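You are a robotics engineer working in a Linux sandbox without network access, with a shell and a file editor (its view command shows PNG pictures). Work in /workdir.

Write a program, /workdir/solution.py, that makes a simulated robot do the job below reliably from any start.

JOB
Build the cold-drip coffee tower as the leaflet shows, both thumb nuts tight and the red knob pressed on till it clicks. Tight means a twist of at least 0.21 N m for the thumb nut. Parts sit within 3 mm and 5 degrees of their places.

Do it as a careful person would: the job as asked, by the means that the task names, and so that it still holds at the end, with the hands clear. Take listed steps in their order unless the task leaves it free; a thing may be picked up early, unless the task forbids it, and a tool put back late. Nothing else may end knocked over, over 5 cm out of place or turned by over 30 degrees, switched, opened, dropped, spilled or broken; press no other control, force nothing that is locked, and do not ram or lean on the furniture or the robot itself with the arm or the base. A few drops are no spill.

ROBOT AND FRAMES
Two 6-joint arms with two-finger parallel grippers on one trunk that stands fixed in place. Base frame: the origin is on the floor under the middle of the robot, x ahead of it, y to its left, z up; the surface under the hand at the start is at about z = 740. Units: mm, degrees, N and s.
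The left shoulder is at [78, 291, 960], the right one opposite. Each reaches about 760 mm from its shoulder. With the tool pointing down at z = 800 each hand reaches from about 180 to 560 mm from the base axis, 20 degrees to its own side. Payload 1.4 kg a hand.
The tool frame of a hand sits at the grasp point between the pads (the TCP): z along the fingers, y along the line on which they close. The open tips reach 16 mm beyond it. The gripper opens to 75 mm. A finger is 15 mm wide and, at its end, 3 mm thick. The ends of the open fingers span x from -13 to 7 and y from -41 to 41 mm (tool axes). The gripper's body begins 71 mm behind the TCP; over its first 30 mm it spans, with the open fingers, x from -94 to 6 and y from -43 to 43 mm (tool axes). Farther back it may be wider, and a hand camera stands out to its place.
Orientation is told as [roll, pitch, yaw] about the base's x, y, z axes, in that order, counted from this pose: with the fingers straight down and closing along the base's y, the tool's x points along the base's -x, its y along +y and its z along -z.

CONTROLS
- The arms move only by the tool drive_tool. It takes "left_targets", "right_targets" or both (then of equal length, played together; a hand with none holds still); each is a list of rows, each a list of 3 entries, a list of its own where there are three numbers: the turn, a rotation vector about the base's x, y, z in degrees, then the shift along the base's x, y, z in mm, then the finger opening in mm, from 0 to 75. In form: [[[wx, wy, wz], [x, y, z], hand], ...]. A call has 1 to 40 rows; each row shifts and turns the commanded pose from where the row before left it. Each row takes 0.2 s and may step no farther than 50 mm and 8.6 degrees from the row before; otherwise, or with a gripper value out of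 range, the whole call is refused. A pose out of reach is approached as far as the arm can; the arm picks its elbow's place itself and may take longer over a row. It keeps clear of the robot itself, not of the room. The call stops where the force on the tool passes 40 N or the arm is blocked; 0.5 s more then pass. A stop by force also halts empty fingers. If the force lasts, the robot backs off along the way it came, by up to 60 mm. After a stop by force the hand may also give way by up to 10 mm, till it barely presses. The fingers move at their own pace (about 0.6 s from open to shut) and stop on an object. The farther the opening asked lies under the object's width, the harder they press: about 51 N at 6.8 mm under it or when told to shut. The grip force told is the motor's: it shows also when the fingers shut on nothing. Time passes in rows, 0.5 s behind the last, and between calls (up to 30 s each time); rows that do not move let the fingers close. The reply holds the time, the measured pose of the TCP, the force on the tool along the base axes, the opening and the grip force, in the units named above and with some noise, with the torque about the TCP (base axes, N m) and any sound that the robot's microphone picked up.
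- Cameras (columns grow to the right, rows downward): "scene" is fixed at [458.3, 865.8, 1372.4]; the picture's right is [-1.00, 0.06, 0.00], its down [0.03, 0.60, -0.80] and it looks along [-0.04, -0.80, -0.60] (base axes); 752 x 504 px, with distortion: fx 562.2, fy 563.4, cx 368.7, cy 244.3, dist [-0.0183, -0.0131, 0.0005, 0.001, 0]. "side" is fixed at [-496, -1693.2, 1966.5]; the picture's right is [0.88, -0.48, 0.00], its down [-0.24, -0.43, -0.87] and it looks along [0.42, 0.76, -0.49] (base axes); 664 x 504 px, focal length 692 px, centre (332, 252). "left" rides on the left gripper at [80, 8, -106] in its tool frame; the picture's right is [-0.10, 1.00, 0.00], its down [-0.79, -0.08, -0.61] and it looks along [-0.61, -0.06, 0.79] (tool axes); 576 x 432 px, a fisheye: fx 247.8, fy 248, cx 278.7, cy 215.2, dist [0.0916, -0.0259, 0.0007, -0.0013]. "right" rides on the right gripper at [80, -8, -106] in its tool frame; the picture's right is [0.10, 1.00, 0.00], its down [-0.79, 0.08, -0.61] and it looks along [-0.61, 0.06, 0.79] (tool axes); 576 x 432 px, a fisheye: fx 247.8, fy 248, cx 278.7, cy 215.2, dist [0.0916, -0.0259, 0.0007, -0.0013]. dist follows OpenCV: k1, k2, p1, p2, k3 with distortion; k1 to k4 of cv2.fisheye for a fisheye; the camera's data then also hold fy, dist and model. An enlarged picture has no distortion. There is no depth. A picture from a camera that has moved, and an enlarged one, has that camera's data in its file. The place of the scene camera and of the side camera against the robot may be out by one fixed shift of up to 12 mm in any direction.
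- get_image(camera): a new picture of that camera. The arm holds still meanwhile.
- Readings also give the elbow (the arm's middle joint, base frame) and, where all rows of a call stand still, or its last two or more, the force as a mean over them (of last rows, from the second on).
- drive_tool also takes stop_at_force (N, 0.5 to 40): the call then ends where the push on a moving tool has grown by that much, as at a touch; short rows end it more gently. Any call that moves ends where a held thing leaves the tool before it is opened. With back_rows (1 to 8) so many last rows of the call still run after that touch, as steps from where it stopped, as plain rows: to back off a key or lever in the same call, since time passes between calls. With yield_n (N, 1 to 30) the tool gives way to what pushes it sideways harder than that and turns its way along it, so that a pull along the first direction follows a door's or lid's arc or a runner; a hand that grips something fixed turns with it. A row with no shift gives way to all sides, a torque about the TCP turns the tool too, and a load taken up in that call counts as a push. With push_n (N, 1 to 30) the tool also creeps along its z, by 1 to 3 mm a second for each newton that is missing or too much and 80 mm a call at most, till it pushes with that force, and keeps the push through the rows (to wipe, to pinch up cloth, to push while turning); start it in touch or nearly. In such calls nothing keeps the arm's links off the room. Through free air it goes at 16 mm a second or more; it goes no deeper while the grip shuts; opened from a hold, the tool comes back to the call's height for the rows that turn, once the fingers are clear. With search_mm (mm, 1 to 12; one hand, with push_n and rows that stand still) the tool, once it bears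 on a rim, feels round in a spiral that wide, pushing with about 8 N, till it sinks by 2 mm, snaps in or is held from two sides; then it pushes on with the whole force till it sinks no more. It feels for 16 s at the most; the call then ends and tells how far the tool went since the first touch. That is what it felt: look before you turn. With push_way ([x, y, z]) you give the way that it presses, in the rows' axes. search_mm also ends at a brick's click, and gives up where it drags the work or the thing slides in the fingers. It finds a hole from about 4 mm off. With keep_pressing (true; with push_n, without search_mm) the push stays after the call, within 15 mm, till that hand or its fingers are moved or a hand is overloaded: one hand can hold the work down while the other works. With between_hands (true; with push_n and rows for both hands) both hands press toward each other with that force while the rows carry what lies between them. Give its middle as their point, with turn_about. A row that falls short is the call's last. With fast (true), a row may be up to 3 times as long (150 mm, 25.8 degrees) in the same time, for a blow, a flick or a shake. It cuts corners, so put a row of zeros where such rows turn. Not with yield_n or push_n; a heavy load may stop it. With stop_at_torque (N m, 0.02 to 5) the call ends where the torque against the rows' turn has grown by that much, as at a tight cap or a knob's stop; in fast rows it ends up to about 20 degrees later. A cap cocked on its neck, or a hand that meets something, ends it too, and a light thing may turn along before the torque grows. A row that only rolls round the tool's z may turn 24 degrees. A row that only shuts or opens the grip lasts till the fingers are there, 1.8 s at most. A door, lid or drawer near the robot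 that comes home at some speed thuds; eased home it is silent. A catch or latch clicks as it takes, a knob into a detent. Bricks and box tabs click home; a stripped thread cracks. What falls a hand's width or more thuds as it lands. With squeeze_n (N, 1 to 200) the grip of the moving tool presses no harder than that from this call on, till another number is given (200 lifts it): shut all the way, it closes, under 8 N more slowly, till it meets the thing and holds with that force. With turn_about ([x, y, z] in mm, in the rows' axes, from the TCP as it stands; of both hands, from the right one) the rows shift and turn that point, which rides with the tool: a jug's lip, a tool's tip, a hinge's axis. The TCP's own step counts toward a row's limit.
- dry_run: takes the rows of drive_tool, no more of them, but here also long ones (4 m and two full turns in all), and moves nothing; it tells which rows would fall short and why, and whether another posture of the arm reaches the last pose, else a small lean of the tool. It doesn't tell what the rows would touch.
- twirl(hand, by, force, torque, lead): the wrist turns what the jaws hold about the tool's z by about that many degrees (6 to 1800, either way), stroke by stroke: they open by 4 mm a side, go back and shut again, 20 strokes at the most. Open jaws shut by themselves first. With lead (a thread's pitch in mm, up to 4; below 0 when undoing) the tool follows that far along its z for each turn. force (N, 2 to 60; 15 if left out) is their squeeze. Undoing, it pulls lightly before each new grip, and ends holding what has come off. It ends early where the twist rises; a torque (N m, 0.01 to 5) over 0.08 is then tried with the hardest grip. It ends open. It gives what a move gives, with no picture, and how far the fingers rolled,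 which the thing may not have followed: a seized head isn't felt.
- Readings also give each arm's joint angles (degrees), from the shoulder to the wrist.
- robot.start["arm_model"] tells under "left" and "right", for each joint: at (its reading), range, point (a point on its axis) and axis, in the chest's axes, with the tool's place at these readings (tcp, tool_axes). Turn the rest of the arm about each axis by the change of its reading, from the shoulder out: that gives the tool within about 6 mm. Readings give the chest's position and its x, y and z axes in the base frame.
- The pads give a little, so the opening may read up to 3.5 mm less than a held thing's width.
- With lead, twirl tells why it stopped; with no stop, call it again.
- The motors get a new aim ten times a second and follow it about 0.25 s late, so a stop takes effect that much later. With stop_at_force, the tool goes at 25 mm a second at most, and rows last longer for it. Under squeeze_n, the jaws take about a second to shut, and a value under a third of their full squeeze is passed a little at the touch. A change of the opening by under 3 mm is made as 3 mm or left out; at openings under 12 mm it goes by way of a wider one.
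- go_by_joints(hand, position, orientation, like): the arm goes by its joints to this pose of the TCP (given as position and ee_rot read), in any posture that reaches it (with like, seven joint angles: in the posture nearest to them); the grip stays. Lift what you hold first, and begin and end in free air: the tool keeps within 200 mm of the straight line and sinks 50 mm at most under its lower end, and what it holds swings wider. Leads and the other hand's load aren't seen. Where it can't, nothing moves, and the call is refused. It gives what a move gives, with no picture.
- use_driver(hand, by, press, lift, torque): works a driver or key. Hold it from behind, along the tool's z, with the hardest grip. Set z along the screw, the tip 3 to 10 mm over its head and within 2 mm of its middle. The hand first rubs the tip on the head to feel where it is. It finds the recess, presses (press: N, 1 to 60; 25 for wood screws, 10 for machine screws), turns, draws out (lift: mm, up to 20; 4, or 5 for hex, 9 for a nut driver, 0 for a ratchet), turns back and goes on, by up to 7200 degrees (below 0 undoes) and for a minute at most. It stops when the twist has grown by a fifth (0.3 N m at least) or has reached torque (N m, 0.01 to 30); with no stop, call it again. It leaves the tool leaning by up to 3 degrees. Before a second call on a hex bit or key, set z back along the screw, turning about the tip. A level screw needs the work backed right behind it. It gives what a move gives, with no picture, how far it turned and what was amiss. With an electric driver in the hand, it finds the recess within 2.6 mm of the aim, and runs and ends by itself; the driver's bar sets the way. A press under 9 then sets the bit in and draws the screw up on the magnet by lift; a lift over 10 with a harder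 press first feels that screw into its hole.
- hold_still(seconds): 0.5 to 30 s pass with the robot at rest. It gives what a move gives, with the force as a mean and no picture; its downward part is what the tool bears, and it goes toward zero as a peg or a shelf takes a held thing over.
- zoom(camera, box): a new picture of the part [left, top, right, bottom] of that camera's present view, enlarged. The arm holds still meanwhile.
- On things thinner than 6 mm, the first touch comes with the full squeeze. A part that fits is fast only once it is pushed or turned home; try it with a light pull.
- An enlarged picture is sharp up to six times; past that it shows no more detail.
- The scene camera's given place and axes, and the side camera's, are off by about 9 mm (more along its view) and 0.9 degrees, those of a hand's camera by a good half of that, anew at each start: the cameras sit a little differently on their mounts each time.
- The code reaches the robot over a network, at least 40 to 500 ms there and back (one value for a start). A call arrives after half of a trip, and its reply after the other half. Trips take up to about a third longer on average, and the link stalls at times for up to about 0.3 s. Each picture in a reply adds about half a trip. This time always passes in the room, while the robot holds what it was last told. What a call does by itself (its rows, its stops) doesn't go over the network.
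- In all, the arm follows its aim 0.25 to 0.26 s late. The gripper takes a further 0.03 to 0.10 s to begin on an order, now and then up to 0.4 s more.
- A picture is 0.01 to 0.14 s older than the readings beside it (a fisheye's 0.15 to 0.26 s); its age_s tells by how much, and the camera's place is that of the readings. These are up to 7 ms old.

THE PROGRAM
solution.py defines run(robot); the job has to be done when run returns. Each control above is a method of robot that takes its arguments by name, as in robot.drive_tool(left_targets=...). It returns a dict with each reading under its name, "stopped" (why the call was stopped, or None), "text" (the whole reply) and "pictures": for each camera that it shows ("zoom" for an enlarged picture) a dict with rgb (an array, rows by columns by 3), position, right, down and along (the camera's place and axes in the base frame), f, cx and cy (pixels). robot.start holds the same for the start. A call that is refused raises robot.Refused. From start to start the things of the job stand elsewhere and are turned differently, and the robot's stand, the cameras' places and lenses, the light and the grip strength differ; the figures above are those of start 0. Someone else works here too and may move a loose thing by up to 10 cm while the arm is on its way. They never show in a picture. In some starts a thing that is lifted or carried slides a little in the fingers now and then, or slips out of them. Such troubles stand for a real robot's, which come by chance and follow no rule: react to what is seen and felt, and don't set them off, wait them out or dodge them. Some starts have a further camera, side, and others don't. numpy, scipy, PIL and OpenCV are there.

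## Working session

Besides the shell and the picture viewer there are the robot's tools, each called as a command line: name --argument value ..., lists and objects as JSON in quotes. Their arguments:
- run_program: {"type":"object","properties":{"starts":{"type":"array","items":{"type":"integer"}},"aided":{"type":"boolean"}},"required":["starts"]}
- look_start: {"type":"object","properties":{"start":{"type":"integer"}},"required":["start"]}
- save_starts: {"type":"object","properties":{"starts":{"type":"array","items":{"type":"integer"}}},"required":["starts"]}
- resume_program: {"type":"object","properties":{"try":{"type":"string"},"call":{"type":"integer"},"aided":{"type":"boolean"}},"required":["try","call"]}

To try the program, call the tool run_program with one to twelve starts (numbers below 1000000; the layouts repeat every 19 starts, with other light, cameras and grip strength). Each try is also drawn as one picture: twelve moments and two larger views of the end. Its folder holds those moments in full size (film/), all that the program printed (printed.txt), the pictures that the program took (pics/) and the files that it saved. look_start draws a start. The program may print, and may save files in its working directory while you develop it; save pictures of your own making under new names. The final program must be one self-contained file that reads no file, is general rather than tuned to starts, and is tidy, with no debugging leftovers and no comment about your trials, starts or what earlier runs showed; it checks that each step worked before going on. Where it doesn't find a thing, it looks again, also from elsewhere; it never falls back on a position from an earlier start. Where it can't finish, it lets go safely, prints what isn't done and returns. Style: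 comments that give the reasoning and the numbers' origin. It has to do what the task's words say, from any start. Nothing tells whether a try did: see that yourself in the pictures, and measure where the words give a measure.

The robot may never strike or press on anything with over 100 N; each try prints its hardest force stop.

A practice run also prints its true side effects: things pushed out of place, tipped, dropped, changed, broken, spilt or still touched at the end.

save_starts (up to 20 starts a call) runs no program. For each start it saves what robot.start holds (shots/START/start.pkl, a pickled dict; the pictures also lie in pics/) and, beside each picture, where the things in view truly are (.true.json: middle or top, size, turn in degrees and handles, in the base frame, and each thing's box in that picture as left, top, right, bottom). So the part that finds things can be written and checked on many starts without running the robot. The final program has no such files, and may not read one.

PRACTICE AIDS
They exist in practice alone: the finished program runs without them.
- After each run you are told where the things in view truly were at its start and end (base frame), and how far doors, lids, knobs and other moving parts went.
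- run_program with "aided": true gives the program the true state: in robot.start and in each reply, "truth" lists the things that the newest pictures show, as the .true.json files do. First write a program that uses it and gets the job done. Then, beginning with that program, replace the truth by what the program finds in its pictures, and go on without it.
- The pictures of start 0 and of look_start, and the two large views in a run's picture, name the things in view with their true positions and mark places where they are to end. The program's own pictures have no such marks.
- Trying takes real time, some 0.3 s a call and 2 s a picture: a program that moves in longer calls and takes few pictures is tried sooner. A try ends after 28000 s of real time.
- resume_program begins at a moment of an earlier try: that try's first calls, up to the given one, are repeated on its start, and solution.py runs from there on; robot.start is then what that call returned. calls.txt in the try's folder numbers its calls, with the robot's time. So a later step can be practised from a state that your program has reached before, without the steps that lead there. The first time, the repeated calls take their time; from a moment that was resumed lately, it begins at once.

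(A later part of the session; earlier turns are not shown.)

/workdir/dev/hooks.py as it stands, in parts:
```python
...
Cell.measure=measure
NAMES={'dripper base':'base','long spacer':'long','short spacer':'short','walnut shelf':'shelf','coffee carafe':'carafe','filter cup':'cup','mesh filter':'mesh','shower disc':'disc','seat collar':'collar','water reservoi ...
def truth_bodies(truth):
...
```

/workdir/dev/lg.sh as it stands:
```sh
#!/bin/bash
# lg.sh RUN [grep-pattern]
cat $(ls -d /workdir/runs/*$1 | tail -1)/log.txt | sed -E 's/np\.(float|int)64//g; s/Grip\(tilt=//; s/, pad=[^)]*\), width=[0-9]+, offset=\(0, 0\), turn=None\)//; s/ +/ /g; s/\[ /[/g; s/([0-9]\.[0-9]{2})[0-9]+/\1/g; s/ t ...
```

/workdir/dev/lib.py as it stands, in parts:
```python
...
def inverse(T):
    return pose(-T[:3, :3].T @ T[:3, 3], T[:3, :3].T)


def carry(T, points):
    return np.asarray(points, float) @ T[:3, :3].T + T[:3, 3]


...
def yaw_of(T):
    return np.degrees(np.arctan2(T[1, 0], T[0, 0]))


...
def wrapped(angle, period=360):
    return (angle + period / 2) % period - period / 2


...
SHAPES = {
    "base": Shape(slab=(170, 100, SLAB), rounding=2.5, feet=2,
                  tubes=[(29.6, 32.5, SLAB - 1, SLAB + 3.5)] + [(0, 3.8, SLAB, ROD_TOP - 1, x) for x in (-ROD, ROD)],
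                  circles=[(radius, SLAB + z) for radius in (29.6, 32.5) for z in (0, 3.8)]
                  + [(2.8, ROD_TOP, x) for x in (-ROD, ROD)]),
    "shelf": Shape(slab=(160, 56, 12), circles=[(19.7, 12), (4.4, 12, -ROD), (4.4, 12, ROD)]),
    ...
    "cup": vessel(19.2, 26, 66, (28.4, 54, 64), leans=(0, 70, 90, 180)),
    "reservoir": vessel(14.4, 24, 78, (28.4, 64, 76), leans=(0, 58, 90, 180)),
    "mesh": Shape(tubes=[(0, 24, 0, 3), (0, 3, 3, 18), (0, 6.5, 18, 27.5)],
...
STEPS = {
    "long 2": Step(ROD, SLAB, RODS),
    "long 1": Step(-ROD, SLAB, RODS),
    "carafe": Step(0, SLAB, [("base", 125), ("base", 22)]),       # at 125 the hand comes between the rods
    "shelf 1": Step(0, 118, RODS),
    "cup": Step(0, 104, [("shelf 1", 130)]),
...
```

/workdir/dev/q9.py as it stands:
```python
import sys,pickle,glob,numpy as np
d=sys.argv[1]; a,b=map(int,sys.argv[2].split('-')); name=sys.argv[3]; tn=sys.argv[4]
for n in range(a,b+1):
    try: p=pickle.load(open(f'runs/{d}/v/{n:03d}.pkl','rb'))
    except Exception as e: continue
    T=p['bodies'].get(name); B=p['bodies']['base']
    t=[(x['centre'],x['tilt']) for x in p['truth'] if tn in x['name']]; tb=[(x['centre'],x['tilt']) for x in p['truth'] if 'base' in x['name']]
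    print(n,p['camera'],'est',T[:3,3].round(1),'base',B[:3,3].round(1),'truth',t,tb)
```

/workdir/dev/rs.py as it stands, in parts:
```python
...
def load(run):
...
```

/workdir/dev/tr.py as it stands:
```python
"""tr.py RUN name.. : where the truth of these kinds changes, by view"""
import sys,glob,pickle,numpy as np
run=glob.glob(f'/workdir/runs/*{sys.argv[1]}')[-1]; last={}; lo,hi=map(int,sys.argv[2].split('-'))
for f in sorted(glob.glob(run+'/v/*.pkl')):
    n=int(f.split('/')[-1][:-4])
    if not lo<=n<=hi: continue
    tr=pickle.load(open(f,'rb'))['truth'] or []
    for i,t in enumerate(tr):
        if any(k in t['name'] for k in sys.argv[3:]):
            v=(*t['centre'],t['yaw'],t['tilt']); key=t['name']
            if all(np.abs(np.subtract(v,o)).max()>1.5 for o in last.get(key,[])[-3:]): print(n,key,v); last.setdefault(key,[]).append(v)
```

View /workdir/pics/m.png

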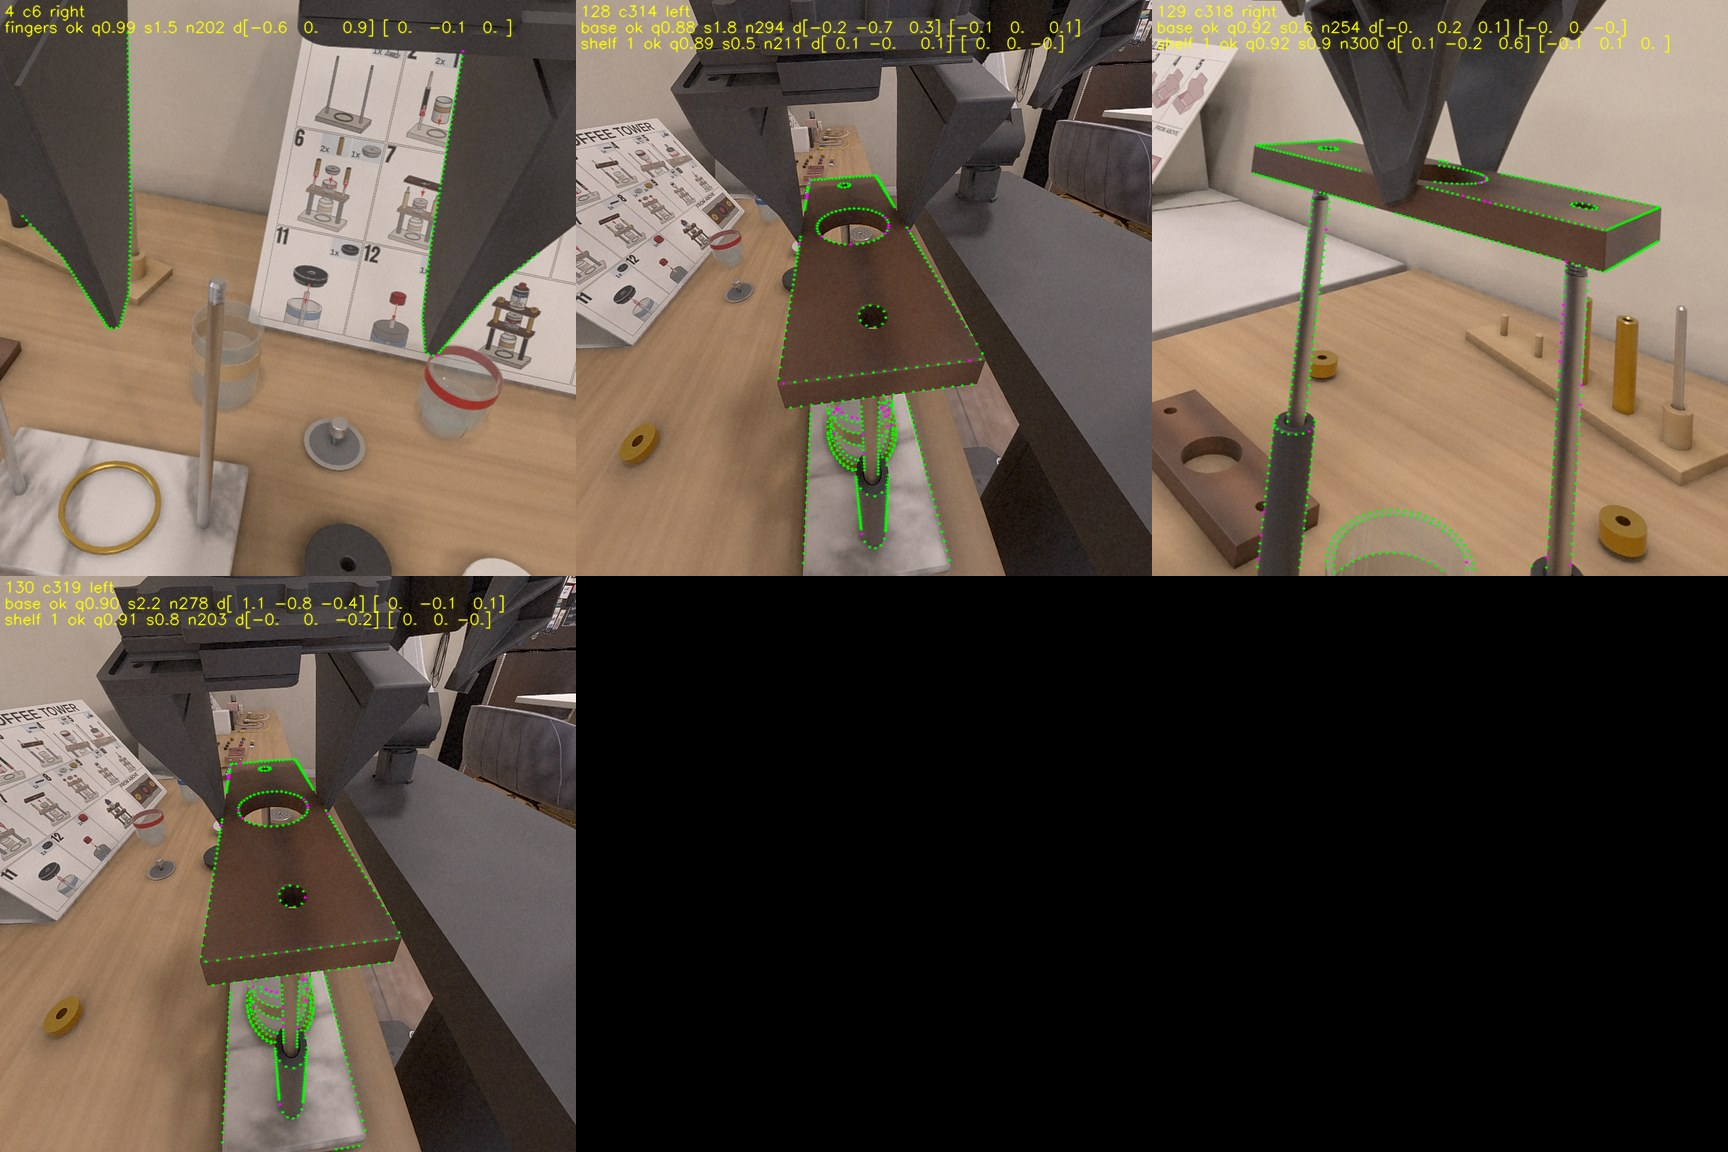

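```bash
cd /workdir; cat > dev/q11.py <<'E'
import sys,pickle,glob,numpy as np
sys.path.insert(0,'dev')
from lib import *
np.set_printoptions(precision=1,suppress=True,linewidth=200)
TN={'long':'long','short':'short','shelf':'shelf','carafe':'carafe','cup':'cup','mesh':'mesh','disc':'disc','collar':'collar','reservoir':'water res','valve':'valve','lid':'lid','nut':'nut'}
res={}
for d in sys.argv[1:]:
    for f in sorted(glob.glob(f'runs/{d}/v/*.pkl')):
        p=pickle.load(open(f,'rb'))
        if 'base' not in p['bodies']: continue
        B=p['bodies']['base']; tb=[x for x in p['truth'] if 'base' in x['name']]
        if not tb: continue
        for n,st in STEPS.items():
            k=n.split()[0]
            if n in p['bodies'] and k in TN:
                T=p['bodies'][n]; r=carry(inverse(B),T[:3,3]); g=st.gates[0][1] if k!='carafe' else 22
                if np.hypot(r[0]-st.x,r[1])<5 and g-4<r[2]<g+8 and r[2]>st.foot+2:
                    m=carry(T,(0,0,SHAPES[k].height/2)); t=[x for x in p['truth'] if TN[k] in x['name']]
                    if not t: continue
                    t=min(t,key=lambda x:np.linalg.norm(m-x['centre']))
                    e=(m-carry(B,(0,0,112)))-(np.array(t['centre'])-tb[0]['centre'])
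                    if np.linalg.norm(e)<8: res.setdefault((d,n),[]).append(np.r_[e,wrapped(yaw_of(T)-yaw_of(B)-t['yaw']+tb[0]['yaw'],180) if k=='shelf' else 0])
for n in STEPS:
    print(f'{n:10s}',' '.join(f"{d[-2:]}:{np.mean(res[d,n],0)[:3+('shelf' in n)]}{len(res[d,n])}".replace('  ',' ').replace('[ ','[') for d in sys.argv[1:] if (d,n) in res))
E
python3 dev/q11.py 032_start{0,20,21,25,28,29,31}
```

```text
long 2     t0:[-1.  0.9 0.5]8 20:[0.5 1.4 0.9]10 21:[0.5 -0.5 0.4]3 25:[-0. -0.8 1. ]3 28:[-0.1 0.7 0.4]6 29:[0.5 0.1 0.2]12 31:[1.1 0.7 -0.2]40
long 1     t0:[2.2 0.9 -0.2]8 20:[1.1 0.2 0.5]20 21:[0.5 -0.4 0.3]9 25:[1.8 2.4 -0.9]16 28:[1.  0.7 -0.2]18 29:[2.3 -0.8 0.4]4 31:[0.7 0.1 0.1]18
carafe     t0:[-1.1 0.3 1.4]2 20:[-0.1 -1.8 0.6]2 21:[1.4 -0.3 0.9]2 25:[0.7 0.2 1.2]2 28:[-0.8 0.6 1.5]6 29:[0.6 0.2 0.7]2 31:[0.9 -0.2 1. ]4
shelf 1    t0:[-0.1 0.3 0.7 0.7]2 20:[0.8 0.1 0.4 0.1]223 21:[0.6 -0.6 0.6 0.3]8 25:[1.1 0.8 1. 0.1]12 28:[-0.5 0.1 1.5 0.1]28 29:[1.1 -0.1 0.6 0.4]6 31:[0.6 0.4 0.7 0.4]4
cup        t0:[-1.1 0.8 0.9]6 20:[-0.3 0.6 0.6]3 21:[-0.7 -2.  0.6]2 25:[0.4 -0.9 0.7]4 28:[0.1 -0.5 0.5]2 29:[0.9 -0.2 1.2]4 31:[0.9 -0.7 1.2]2
mesh       t0:[-1.  0.5 0.9]4 20:[0.1 0.6 -0.3]2 21:[-0.3 -0.7 0.8]4 25:[0.3 0. 0.7]8 28:[-0.3 1.3 1. ]2 29:[0.3 -0.1 0.7]3 31:[0.1 -0.4 0.7]4
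short 2    t0:[-0.9 0.1 1.1]4 20:[-0.8 1.1 0.9]5 21:[0.5 0.6 0.6]4 25:[0.5 -0.5 1.2]2 28:[-0.6 1.2 1.6]4 29:[0.9 -0.6 0.7]2 31:[0.5 0.6 1.2]20
short 1    t0:[0.3 0.6 0.8]4 20:[0.7 -0.3 0.3]20 21:[0.8 -0.3 1.2]8 25:[-0.1 0.3 1. ]8 28:[-0.5 0.4 2. ]3 29:[1. -0.9 0.5]8 31:[-0.7 -0.2 1.7]42
disc       t0:[0.2 -0.4 1.2]4 20:[-0.3 0.2 0.4]2 21:[0.4 0.1 1. ]4 25:[0.4 -0.1 1.1]10 28:[-0.8 1.7 1.5]4 29:[0.3 -0.7 0.9]4 31:[0.5 0.5 0.8]4
shelf 2    t0:[-0.1 -0.  0.5 0.8]4 20:[-0.3 -0.2 0.5 -0.1]8 21:[-0.4 -0.5 0.8 0.5]18 25:[-0. -0.5 0.9 0.1]4 28:[-1.  0.5 1.2 -0.2]8 29:[0.9 -0.4 0.3 0.2]4 31:[0.2 -0.1 1.  0.4]3
collar     t0:[-0.2 0.3 0.7]4 20:[-0.5 -0.4 0.6]20 21:[-0.1 -0.  1.3]2 25:[0.3 -0.2 0.8]12 28:[-1.2 0.5 1.2]4 29:[0.7 -1.1 0.9]8 31:[0.2 -0.6 0.7]8
nut 1      21:[-0.7 -0.2 0.8]6 29:[-0.3 -0.4 1.1]10 31:[0.6 0.2 0.8]6
nut 2      t0:[1.7 -1.  0.5]3 20:[1.1 -1.7 -0.3]24 25:[-0.6 -0.4 0.8]6 28:[-0.3 0.1 1.6]5
reservoir  t0:[1.1 0.4 0.8]4 20:[-0.1 0.2 0.8]8 21:[-0.1 0.5 1.4]4 25:[-0. -1.  1.3]18 28:[0.1 0.8 1.8]8 29:[1. -0.8 1.3]4
valve      t0:[1.3 -0.3 0.3]4 20:[-0.3 -0.9 -0.3]4 21:[0.1 -0.6 0.1]12 25:[0.3 -0.6 -0.7]4 28:[0.8 2.5 1.7]3 29:[0.5 -0.5 0.1]4
lid        t0:[0.9 0.2 1. ]4 20:[0.4 -0.7 0.8]32 21:[-0.3 0.2 1.7]15 25:[0.1 -1.2 0.8]4 28:[0.2 2.2 1.8]4 29:[-0.2 -0.2 1.1]4
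knob       
```

```bash
cd /workdir; for r in 21 27; do echo == $r; W=130 dev/lg.sh 032_start$r | grep -B9 -A3 "carafe is not as it" | head -14; done; echo; W=130 dev/lg.sh 032_start21 | grep -B9 -A3 "did not close well" | head -14
```

```text
== 21
[183 r475] v 76 R base ok q0.67 s0.7 n250 d[-0.4 -0.1 0.1] [0. 0. -0.1]
[183 r475] v 76 R carafe BAD q0.48 s0.9 n422 d[-0. 0.4 0.6] [0.2 0.2 0. ]
[183 r475] v 76 R carafe BAD q0.34 s3.4 n422 d[0.9 -1.6 -16.9] [-1.7 -1. 0. ]
[183 r475] v 76 R carafe BAD q0.22 s6.0 n422 d[-53.4 93.7 -9.3] [29.7 16.9 -0.2]
[184 r476] v 77 L base ok q0.52 s1.3 n531 d[-0.1 -0.5 0.3] [-0.1 0.1 0. ]
[184 r477] v 77 L carafe BAD q0.16 s2.2 n551 d[-5.8 10.2 5. ] [20.4 11.6 -0.1]
[184 r477] v 77 L carafe BAD q0.16 s2.0 n551 d[-5.7 10.1 4.9] [20.3 11.6 -0.1]
[184 r477] v 77 L carafe BAD q0.20 s1.6 n551 d[-5.6 9.9 5.3] [19.9 11.4 -0.1]
[184 r477] inspect [0.52 -2.07 -4.96] lean 0.7 yaw -38.8
[184 r477] TROUBLE fitting the carafe is not as it should be in the fingers
[186 r481] v 78 R base ok q0.73 s0.6 n251 d[-0.2 -0.1 0.1] [-0. 0. -0.]
[186 r481] v 78 R carafe BAD q0.38 s5.3 n388 d[-42.6 73. -26.1] [2.1 1.4 -0. ]
[186 r481] v 78 R carafe BAD q0.33 s4.3 n388 d[-33.9 59.1 -27.4] [0.1 0.1 0. ]
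[186 r481] v 78 R carafe BAD q0.20 s2.3 n388 d[2.3 -4.3 -41.9] [-11.8 -6.7 0.1]
== 27
[247 r470] v 101 L base ok q0.77 s0.8 n688 d[0.4 -0. 0. ] [-0. -0. 0.]
[247 r470] v 101 L carafe BAD q0.49 s0.8 n333 d[-0.4 -0.4 -0.2] [0. 0.2 -0. ]
[247 r470] v 101 L carafe BAD q0.29 s2.9 n333 d[1.5 -0.6 -13. ] [-1.4 -5.2 0. ]
[247 r470] v 101 L carafe BAD q0.31 s1.3 n333 d[1.7 -0.7 -12.7] [-1.5 -5.6 0. ]
[248 r472] v 102 R base ok q0.65 s2.0 n498 d[-0.5 -0.3 0.3] [0. 0. -0.]
[248 r472] v 102 R carafe BAD q0.26 s4.0 n525 d[23.3 -6.8 -39.5] [-7.4 -27. 0.2]
[248 r472] v 102 R carafe BAD q0.28 s3.7 n525 d[23.6 -6.9 -40. ] [-7.4 -27. 0.2]
[248 r472] v 102 R carafe BAD q0.06 s4.4 n525 d[107.8 -29.5 2. ] [-9.8 -36. 0.3]
[248 r472] inspect [-0.98 -0.31 3.33] lean 0.4 yaw -80.6
[248 r472] TROUBLE fitting the carafe is not as it should be in the fingers
[251 r482] v 103 L base ok q0.75 s1.6 n318 d[-0.7 2.3 1. ] [0.5 0.1 0.3]
[251 r482] v 103 L carafe BAD q0.18 s3.6 n187 d[32.4 -8.9 -41.9] [1.6 5.6 -0. ]
[251 r482] v 103 L carafe BAD q0.21 s3.5 n187 d[32.7 -9.7 -41.8] [1.5 5.9 -0.1]
[251 r482] v 103 L carafe BAD q0.21 s3.0 n187 d[32.6 -9. -41.9] [1.9 6.5 -0.1]

[472 r1017] DONE disc truth [([280.0, -4.0, 912.0], 48.0, 0)] base [([280.0, -6.0, 852.0], -85.0, 0)]
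[472 r1017] CP shelf 2
[472 r1017] relocate shelf 2 [242.78 266.77] [440. 0.] 119.99 10.04 left (-10, tip=2.5, pad=(1.5, 0, 12), width=61, offset=(0, 49.
[475 r1023] v 166 L shelf 2 ok q0.94 s2.3 n271 d[0.2 3.8 1.4] [0.5 0.3 0.3]
[478 r1026] v 167 L shelf 2 ok q0.96 s1.2 n243 d[-0.3 0.7 0.4] [0.3 0. -0.1]
[479 r1027] take miss [0.18 -0.38 -7.49]
[480 r1028] take miss [1.62 0.68 0.1 ]
[481 r1029] take miss [-0.01 0.08 0.59]
[482 r1030] closed 63.5 [0.16 0.06 -0.57 -0.88 -1.82 -0.29]
[484 r1032] TROUBLE shelf 2 the fingers did not close well on the shelf truth [([280.0, -5.0, 864.0], -85.0, 0), ([246.0, 263.0, 7
[484 r1032] CP shelf 2
[487 r1040] sighting shelf 2 [245.33 263.99 740. ] 0 0.34
[493 r1060] examine shelf 2 [246.83 260.99 740. ] 0 [((0.88), (317), (1.0), (1.3)), ((0.98), (289), (1.0), (1.8))]
```

```bash
cd /workdir; python3 - <<'E'
import cv2,numpy as np
ims=[cv2.imread(f'runs/032_start{r}/v/{n:03d}.jpg') for r,n in ((21,76),(21,77),(21,78),(27,101),(27,102),(27,103))]
ims=[cv2.resize(i,(480,480)) for i in ims]
cv2.imwrite('pics/m.png',np.vstack([np.hstack(ims[:3]),np.hstack(ims[3:])]))
E
for r in 21 27; do W=150 dev/lg.sh 032_start$r | awk '/CP carafe/{f=1} f{print} /DONE carafe/{exit}' | grep -E "TROUBLE|plan|inspect|check|set down|DONE|SLIP" | head -14; done
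```

```text
[157 r431] set down at [421.58 2.36 739.67] 0.35
[160 r435] plan carafe 13.6 left (25, tip=60, (-45), (0))
[173 r463] inspect [0.58 2. 20.09] lean 1.1 yaw -41.9
[177 r468] inspect [-0.04 1.57 2.25] lean 0.3 yaw -38.9
[184 r477] inspect [0.52 -2.07 -4.96] lean 0.7 yaw -38.8
[184 r477] TROUBLE fitting the carafe is not as it should be in the fingers
[187 r483] inspect [1.95 -5.37 19.23] lean 0.2 yaw -38.8
[187 r483] TROUBLE fitting the carafe is not as it should be in the fingers
[190 r489] inspect [1.78 -5.41 19.31] lean 0.2 yaw -38.7
[190 r489] TROUBLE fitting the carafe is not as it should be in the fingers
[191 r490] TROUBLE carafe the carafe is not as it should be in the fingers truth [([278.0, -14.0, 922.0], -144.0, 0)] base [([280.0, -6.0, 852.0], -85
[197 r504] set down at [419.71 80.08 740.15] 0.65
[200 r507] plan carafe 13.2 right (25, tip=60, (45), (15))
[217 r541] inspect [-0.33 2.38 21.82] lean 0.4 yaw 80.9
[213 r409] plan carafe 13.8 right (25, tip=60, (-15), (0))
[230 r441] inspect [-6.76 -1.52 23.11] lean 0.9 yaw -80.2
[234 r448] inspect [3.07 0.11 3.19] lean 0.5 yaw -80.8
[241 r456] inspect [-0.7 -0.5 -2.77] lean 0.6 yaw -80.5
[245 r467] inspect [0.74 2.14 8.18] lean 0.3 yaw -80.6
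[248 r472] inspect [-0.98 -0.31 3.33] lean 0.4 yaw -80.6
[248 r472] TROUBLE fitting the carafe is not as it should be in the fingers
[252 r484] inspect [-0.81 -0.4 21.38] lean 0.2 yaw -80.5
[252 r484] TROUBLE fitting the carafe is not as it should be in the fingers
[255 r489] inspect [-0.55 -0.22 22.67] lean 0.1 yaw -80.5
[255 r489] TROUBLE fitting the carafe is not as it should be in the fingers
[256 r490] TROUBLE carafe the carafe is not as it should be in the fingers truth [([298.0, -5.0, 924.0], -56.0, 0)] base [([298.0, -5.0, 852.0], -84.0
[264 r503] set down at [420.15 -79.83 739.57] 0.72
[267 r506] plan carafe 13.9 right (25, tip=60, (30), (0))
```

View /workdir/pics/m.png

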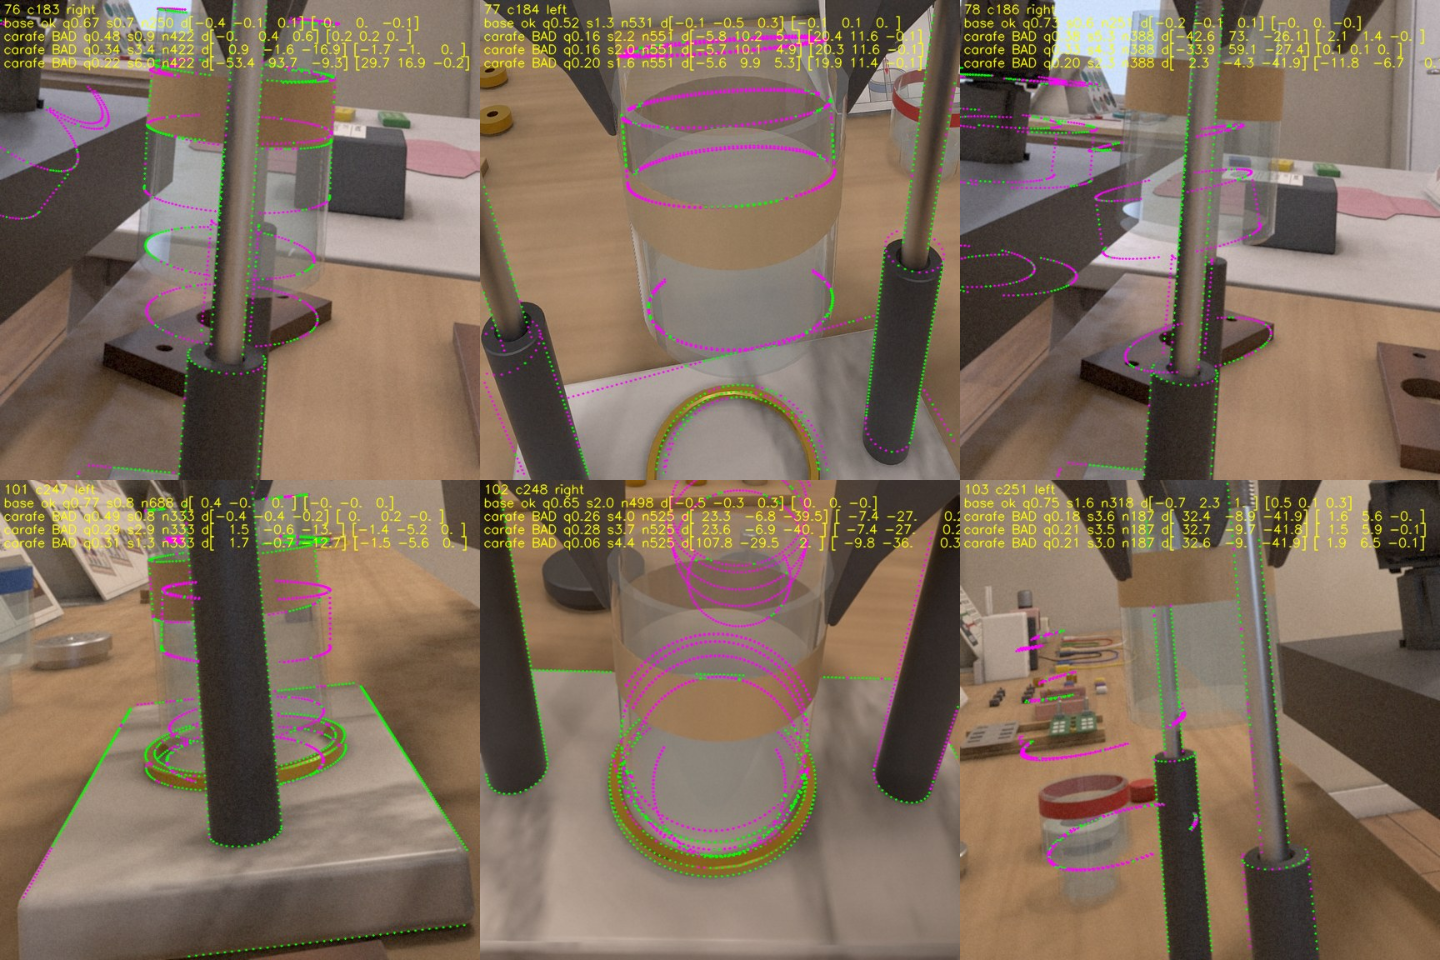

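```bash
cd /workdir; W=130 dev/lg.sh 032_start21 | grep -E "^\[(17[3-9]|18[0-3]) " | cut -c1-110; python3 dev/tr.py 032_start21 70-82 base | cut -c1-100; python3 dev/q9.py 032_start21 74-77 carafe carafe | cut -c1-170
```

```text
[173 r463] v 73 L base ok q0.59 s4.2 n573 d[4.8 -4.9 1.3] [-0.2 0. -0.3]
[173 r463] v 73 L carafe ok q0.65 s3.2 n499 d[-0.4 0.2 -0.9] [-0.1 -0.2 -0. ]
[173 r463] inspect [0.58 2. 20.09] lean 1.1 yaw -41.9
[176 r466] v 74 R base ok q0.73 s4.7 n229 d[-0.8 -1.4 -0.1] [0. 0.1 -1.7]
[176 r466] v 74 R carafe ok q0.57 s1.7 n402 d[1.5 0. -0.3] [0.1 -0.1 0. ]
[177 r468] v 75 L base ok q0.54 s1.5 n550 d[0.9 0.5 -0. ] [0. -0. -0.]
[177 r468] v 75 L carafe ok q0.61 s1.1 n546 d[-0. 0.1 -0.2] [-0.1 -0.1 -0. ]
[177 r468] inspect [-0.04 1.57 2.25] lean 0.3 yaw -38.9
[178 r469] centre [-0.39 0.97 1.91]
[179 r470] centre [-0.87 0.35 1.9 ]
[180 r471] centre [-0.48 -0.25 1.6 ]
[181 r472] centre [-0.14 -0.15 1.91]
[182 r474] down [0.9 -1.92 -4.53] [0.4, 1.8, -0.4]
[183 r475] v 76 R base ok q0.67 s0.7 n250 d[-0.4 -0.1 0.1] [0. 0. -0.1]
[183 r475] v 76 R carafe BAD q0.48 s0.9 n422 d[-0. 0.4 0.6] [0.2 0.2 0. ]
[183 r475] v 76 R carafe BAD q0.34 s3.4 n422 d[0.9 -1.6 -16.9] [-1.7 -1. 0. ]
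[183 r475] v 76 R carafe BAD q0.22 s6.0 n422 d[-53.4 93.7 -9.3] [29.7 16.9 -0.2]
70 dripper base (280.0, -6.0, 852.0, -85.0, 0)
74 right est [278.   -3.6 867. ] base [278.2  -5.8 740. ] truth [([276.0, -7.0, 904.0], 0)] [([280.0, -6.0, 852.0], 0)]
75 left est [277.9  -3.6 867.2] base [277.9  -5.2 740. ] truth [([276.0, -7.0, 904.0], 0)] [([280.0, -6.0, 852.0], 0)]
76 right est [278.8  -7.2 860.4] base [278.1  -5.4 740. ] truth [([276.0, -10.0, 898.0], 1)] [([280.0, -6.0, 852.0], 0)]
77 left est [278.6  -7.2 860. ] base [278.1  -5.2 740. ] truth [([276.0, -10.0, 898.0], 1)] [([280.0, -6.0, 852.0], 0)]
```

```bash
cd /workdir; W=130 dev/lg.sh 032_start28 | awk '/CP knob/{f=1} f{print}' | grep -E "TROUBLE|plan|inspect|down|check|set down|DONE|SLIP|SOUND|observer" | cut -c1-90 | (head -14; echo ...; tail -9); echo; W=130 dev/lg.sh 032_start29 | awk '/CP knob/{f=1} f{print}' | grep -E "TROUBLE|plan|inspect|down|check|lowered|press|DONE|SLIP|SOUND|STOP|found" | cut -c1-100 | head -44
```

```text
[1241 r3107] plan knob 15.9 right (35, tip=3, (15), (60))
[1256 r3147] inspect [0.52 -1. 21.41] lean 0.3 yaw -73.0
[1260 r3154] inspect [-0.83 -0.9 2.78] lean 0.2 yaw -73.3
[1266 r3164] down [-0.19 -0.48 -2.99] [0.8, -0.3, 0.0]
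[1268 r3168] inspect [0.24 -0.69 -2.86] lean 1.1 yaw -73.5
[1271 r3176] inspect [-0.6 -1.61 2.63] lean 0.1 yaw -73.3
[1277 r3186] down [-0.23 1.12 -3.57] [-1.4, -1.5, -0.6]
[1279 r3189] inspect [0.58 -0.28 -3.31] lean 1.1 yaw -73.3
[1282 r3194] inspect [1.18 0.36 1.98] lean 0.3 yaw -73.3
[1288 r3206] down [-1.37 0.35 -2.48] [0.2, -0.9, 1.0]
[1290 r3210] inspect [-0.11 -0.8 -2.35] lean 1.0 yaw -73.2
[1293 r3217] inspect [0.18 0.14 2.28] lean 0.2 yaw -73.1
[1294 r3221] down [0. 1.29 -0.63] [-1.4, -1.2, 1.4]
[1296 r3225] inspect [-0.98 0.14 -0.78] lean 0.1 yaw -73.2
...

[1001 r2656] plan knob 16.4 right (25, tip=3, (45), (45))
[1017 r2687] inspect [-3.06 0.67 22.57] lean 1.0 yaw -84.8
[1021 r2693] inspect [0.58 0.35 3.92] lean 0.1 yaw -85.3
[1027 r2703] down [-0.14 -0.5 -2.17] [-1.4, 0.6, 1.5]
[1029 r2707] inspect [-0.18 -0.58 -1.79] lean 1.1 yaw -85.4
[1032 r2714] inspect [0.16 -0.09 1.57] lean 0.6 yaw -85.4
[1033 r2717] down [-0.52 -1.04 -2.22] [-0.9, -1.4, -1.0]
[1035 r2720] inspect [-1.12 -1.04 -1.58] lean 1.4 yaw -85.4
[1038 r2727] inspect [-0.9 -0.77 2.32] lean 0.6 yaw -85.4
[1040 r2731] down [-0.63 -0.56 -2. ] [-0.1, -1.0, -0.1]
[1042 r2734] inspect [-0.82 -0.72 -1.43] lean 1.2 yaw -85.4
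[1045 r2739] inspect [0.13 0.43 3.48] lean 0.5 yaw -85.5
[1048 r2745] down [-0.22 0.67 -2.75] [0.2, 1.3, 0.7]
[1050 r2748] inspect [-0.1 0.71 -2.15] lean 1.4 yaw -85.4
[1053 r2754] inspect [-0.81 -0.17 2.13] lean 0.8 yaw -85.3
[1058 r2763] down [-0.26 0.02 -2.75] [-0.6, -1.1, -1.3]
[1060 r2767] inspect [-0.59 0.13 -2.35] lean 1.5 yaw -85.3
[1063 r2774] inspect [-0.33 0.51 2.25] lean 0.7 yaw -85.3
[1069 r2783] down [-0.25 -1.22 -3.83] [0.1, 0.0, -0.4]
[1071 r2787] inspect [-17.15 -16.81 -42.94] lean 30.6 yaw -89.6
[1072 r2794] lowered [-1.6 1.16 -2.59] [0.4, 0.7, 0.7]
[1073 r2795] press [0.49 0.37 0.94] 290.29
[1074 r2796] press [-0.6 -0.36 -0.44] 288.68
[1075 r2798] press [-0.05 -0.19 0.03] 287.36
[1076 r2800] press [0. -0.09 0.7 ] 286.06
[1077 r2801] press [-0.26 -0.16 0.86] 283.42
[1078 r2803] press [-0.19 -0.2 0.71] 282.00
[1079 r2804] press [0.04 -0.1 0.63] 279.78
[1080 r2806] press [-0.67 -0.62 -0.11] 278.28
[1081 r2807] press [-0.13 -0.16 0. ] 274.74
[1082 r2809] press [-0.24 -0.67 0.02] 274.25
[1083 r2810] press [-0.33 -0.48 0.11] 271.21
[1084 r2812] press [-0.17 -0.69 0.49] 270.82
[1085 r2814] press [-0.57 -0.78 -0.76] 268.10
[1086 r2815] press [-0.17 -0.3 0.04] 265.60
[1087 r2817] press [-0.44 -0.54 0.21] 263.18
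[1088 r2818] press [-0.31 -0.33 0.37] 262.68
[1089 r2820] press [-0.65 -0.83 -0.6 ] 260.09
[1090 r2823] press [0.22 0.92 2.14] 259.37
[1091 r2827] press [-0.98 -1.19 0.97] 258.97
[1092 r2832] press [-0.84 -0.79 2.07] 258.85
[1093 r2835] press [-1.13 -1.49 3.68] 258.63
[1094 r2839] press [-0.87 -0.44 5.27] 258.65
[1095 r2844] press [-1.32 -0.84 5.82] 258.25
```

```bash
cd /workdir; cat dev/ed.py dev/c0.py | head -60; ls runs/032_start27/cp | tail -2; ls runs/032_start26/cp | tail -3; W=140 dev/lg.sh 032_start27 | tail -4;  grep -n "\.doubt(\|\.measure(\|confirm(" dev/src/{45,65}*.py
```

```text
def sub(f,a,b):
    import glob
    p=glob.glob(f'/workdir/dev/src/{f}*')[0]; s=open(p).read(); assert s.count(a)==1,(f,s.count(a),a); open(p,'w').write(s.replace(a,b))
def cut(f,a,b,new):
    """replace from marker a up to (not including) marker b (None = end of file)"""
    import glob
    p=glob.glob(f'/workdir/dev/src/{f}*')[0]; s=open(p).read(); assert s.count(a)==1,(f,s.count(a),a); i=s.index(a); j=len(s) if b is None else s.index(b,i+1)
    open(p,'w').write(s[:i]+new+s[j:])
import sys,glob; sys.path.insert(0,'/workdir/dev')
from hooks import *
G['save']=False
def cp(run,n=None):
    fs=sorted(glob.glob(glob.glob(f'/workdir/runs/*{run}')[-1]+'/cp/*.pkl'))
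    f=fs[-1] if n is None else [x for x in fs if int(x[-8:-4])<=n][-1]
    return resume(None,f)
def detail(room,T,opening=None):
    arm=room.arm; out={}
    for b in arm.cell.things():
        r=Room(arm,[x for x in arm.cell.things() if x is not b],alone=True); r.hulls=[]; c=r.clearance(T,opening)
        if c<30: out[b.name]=round(float(c),1)
    r=Room(arm,arm.cell.things()); r.hulls=[]; out['other']=round(float(r.clearance(T,opening)),1)
    for i,h in enumerate(arm.cell.fixtures):
        r=Room(arm,arm.cell.things(),alone=True); r.hulls=[h]; c=r.clearance(T,opening)
        if c<30: out[f'fix{i}']=round(float(c),1)
    return out
def upgrade(cell):
    if not hasattr(cell,'chance'): cell.chance=np.random.default_rng(0)
    for b in cell.bodies.values():
        if not hasattr(b,'lost'):
            b.lost=b.rest is None
            if b.lost: b.rest=upright(450,0)
    return cell
0737.pkl
0917.pkl
0162.seek
0166.examine
0232.pkl
[917 r2125] TROUBLE nut 2 the nut is out of reach truth [([192.0, 188.0, 747.0], -165.0, 0)] base [([313.0, 2.0, 852.0], -96.0, 0)]
[917 r2125] CP nut 2
[917 r2144] TROUBLE nut 2 the nut is out of reach truth [([192.0, 188.0, 747.0], -165.0, 0)] base [([313.0, 2.0, 852.0], -96.0, 0)]
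[919 r2167] USAGE cpu 287 MB 583
dev/src/65_survey.py:17:    return cell.measure(view, arm.fingers, least=0.7)
dev/src/65_survey.py:58:            cell.measure(views[index], base, least=0.7)
dev/src/65_survey.py:148:                cell.measure(view, body, least=0.65, most=4)
```

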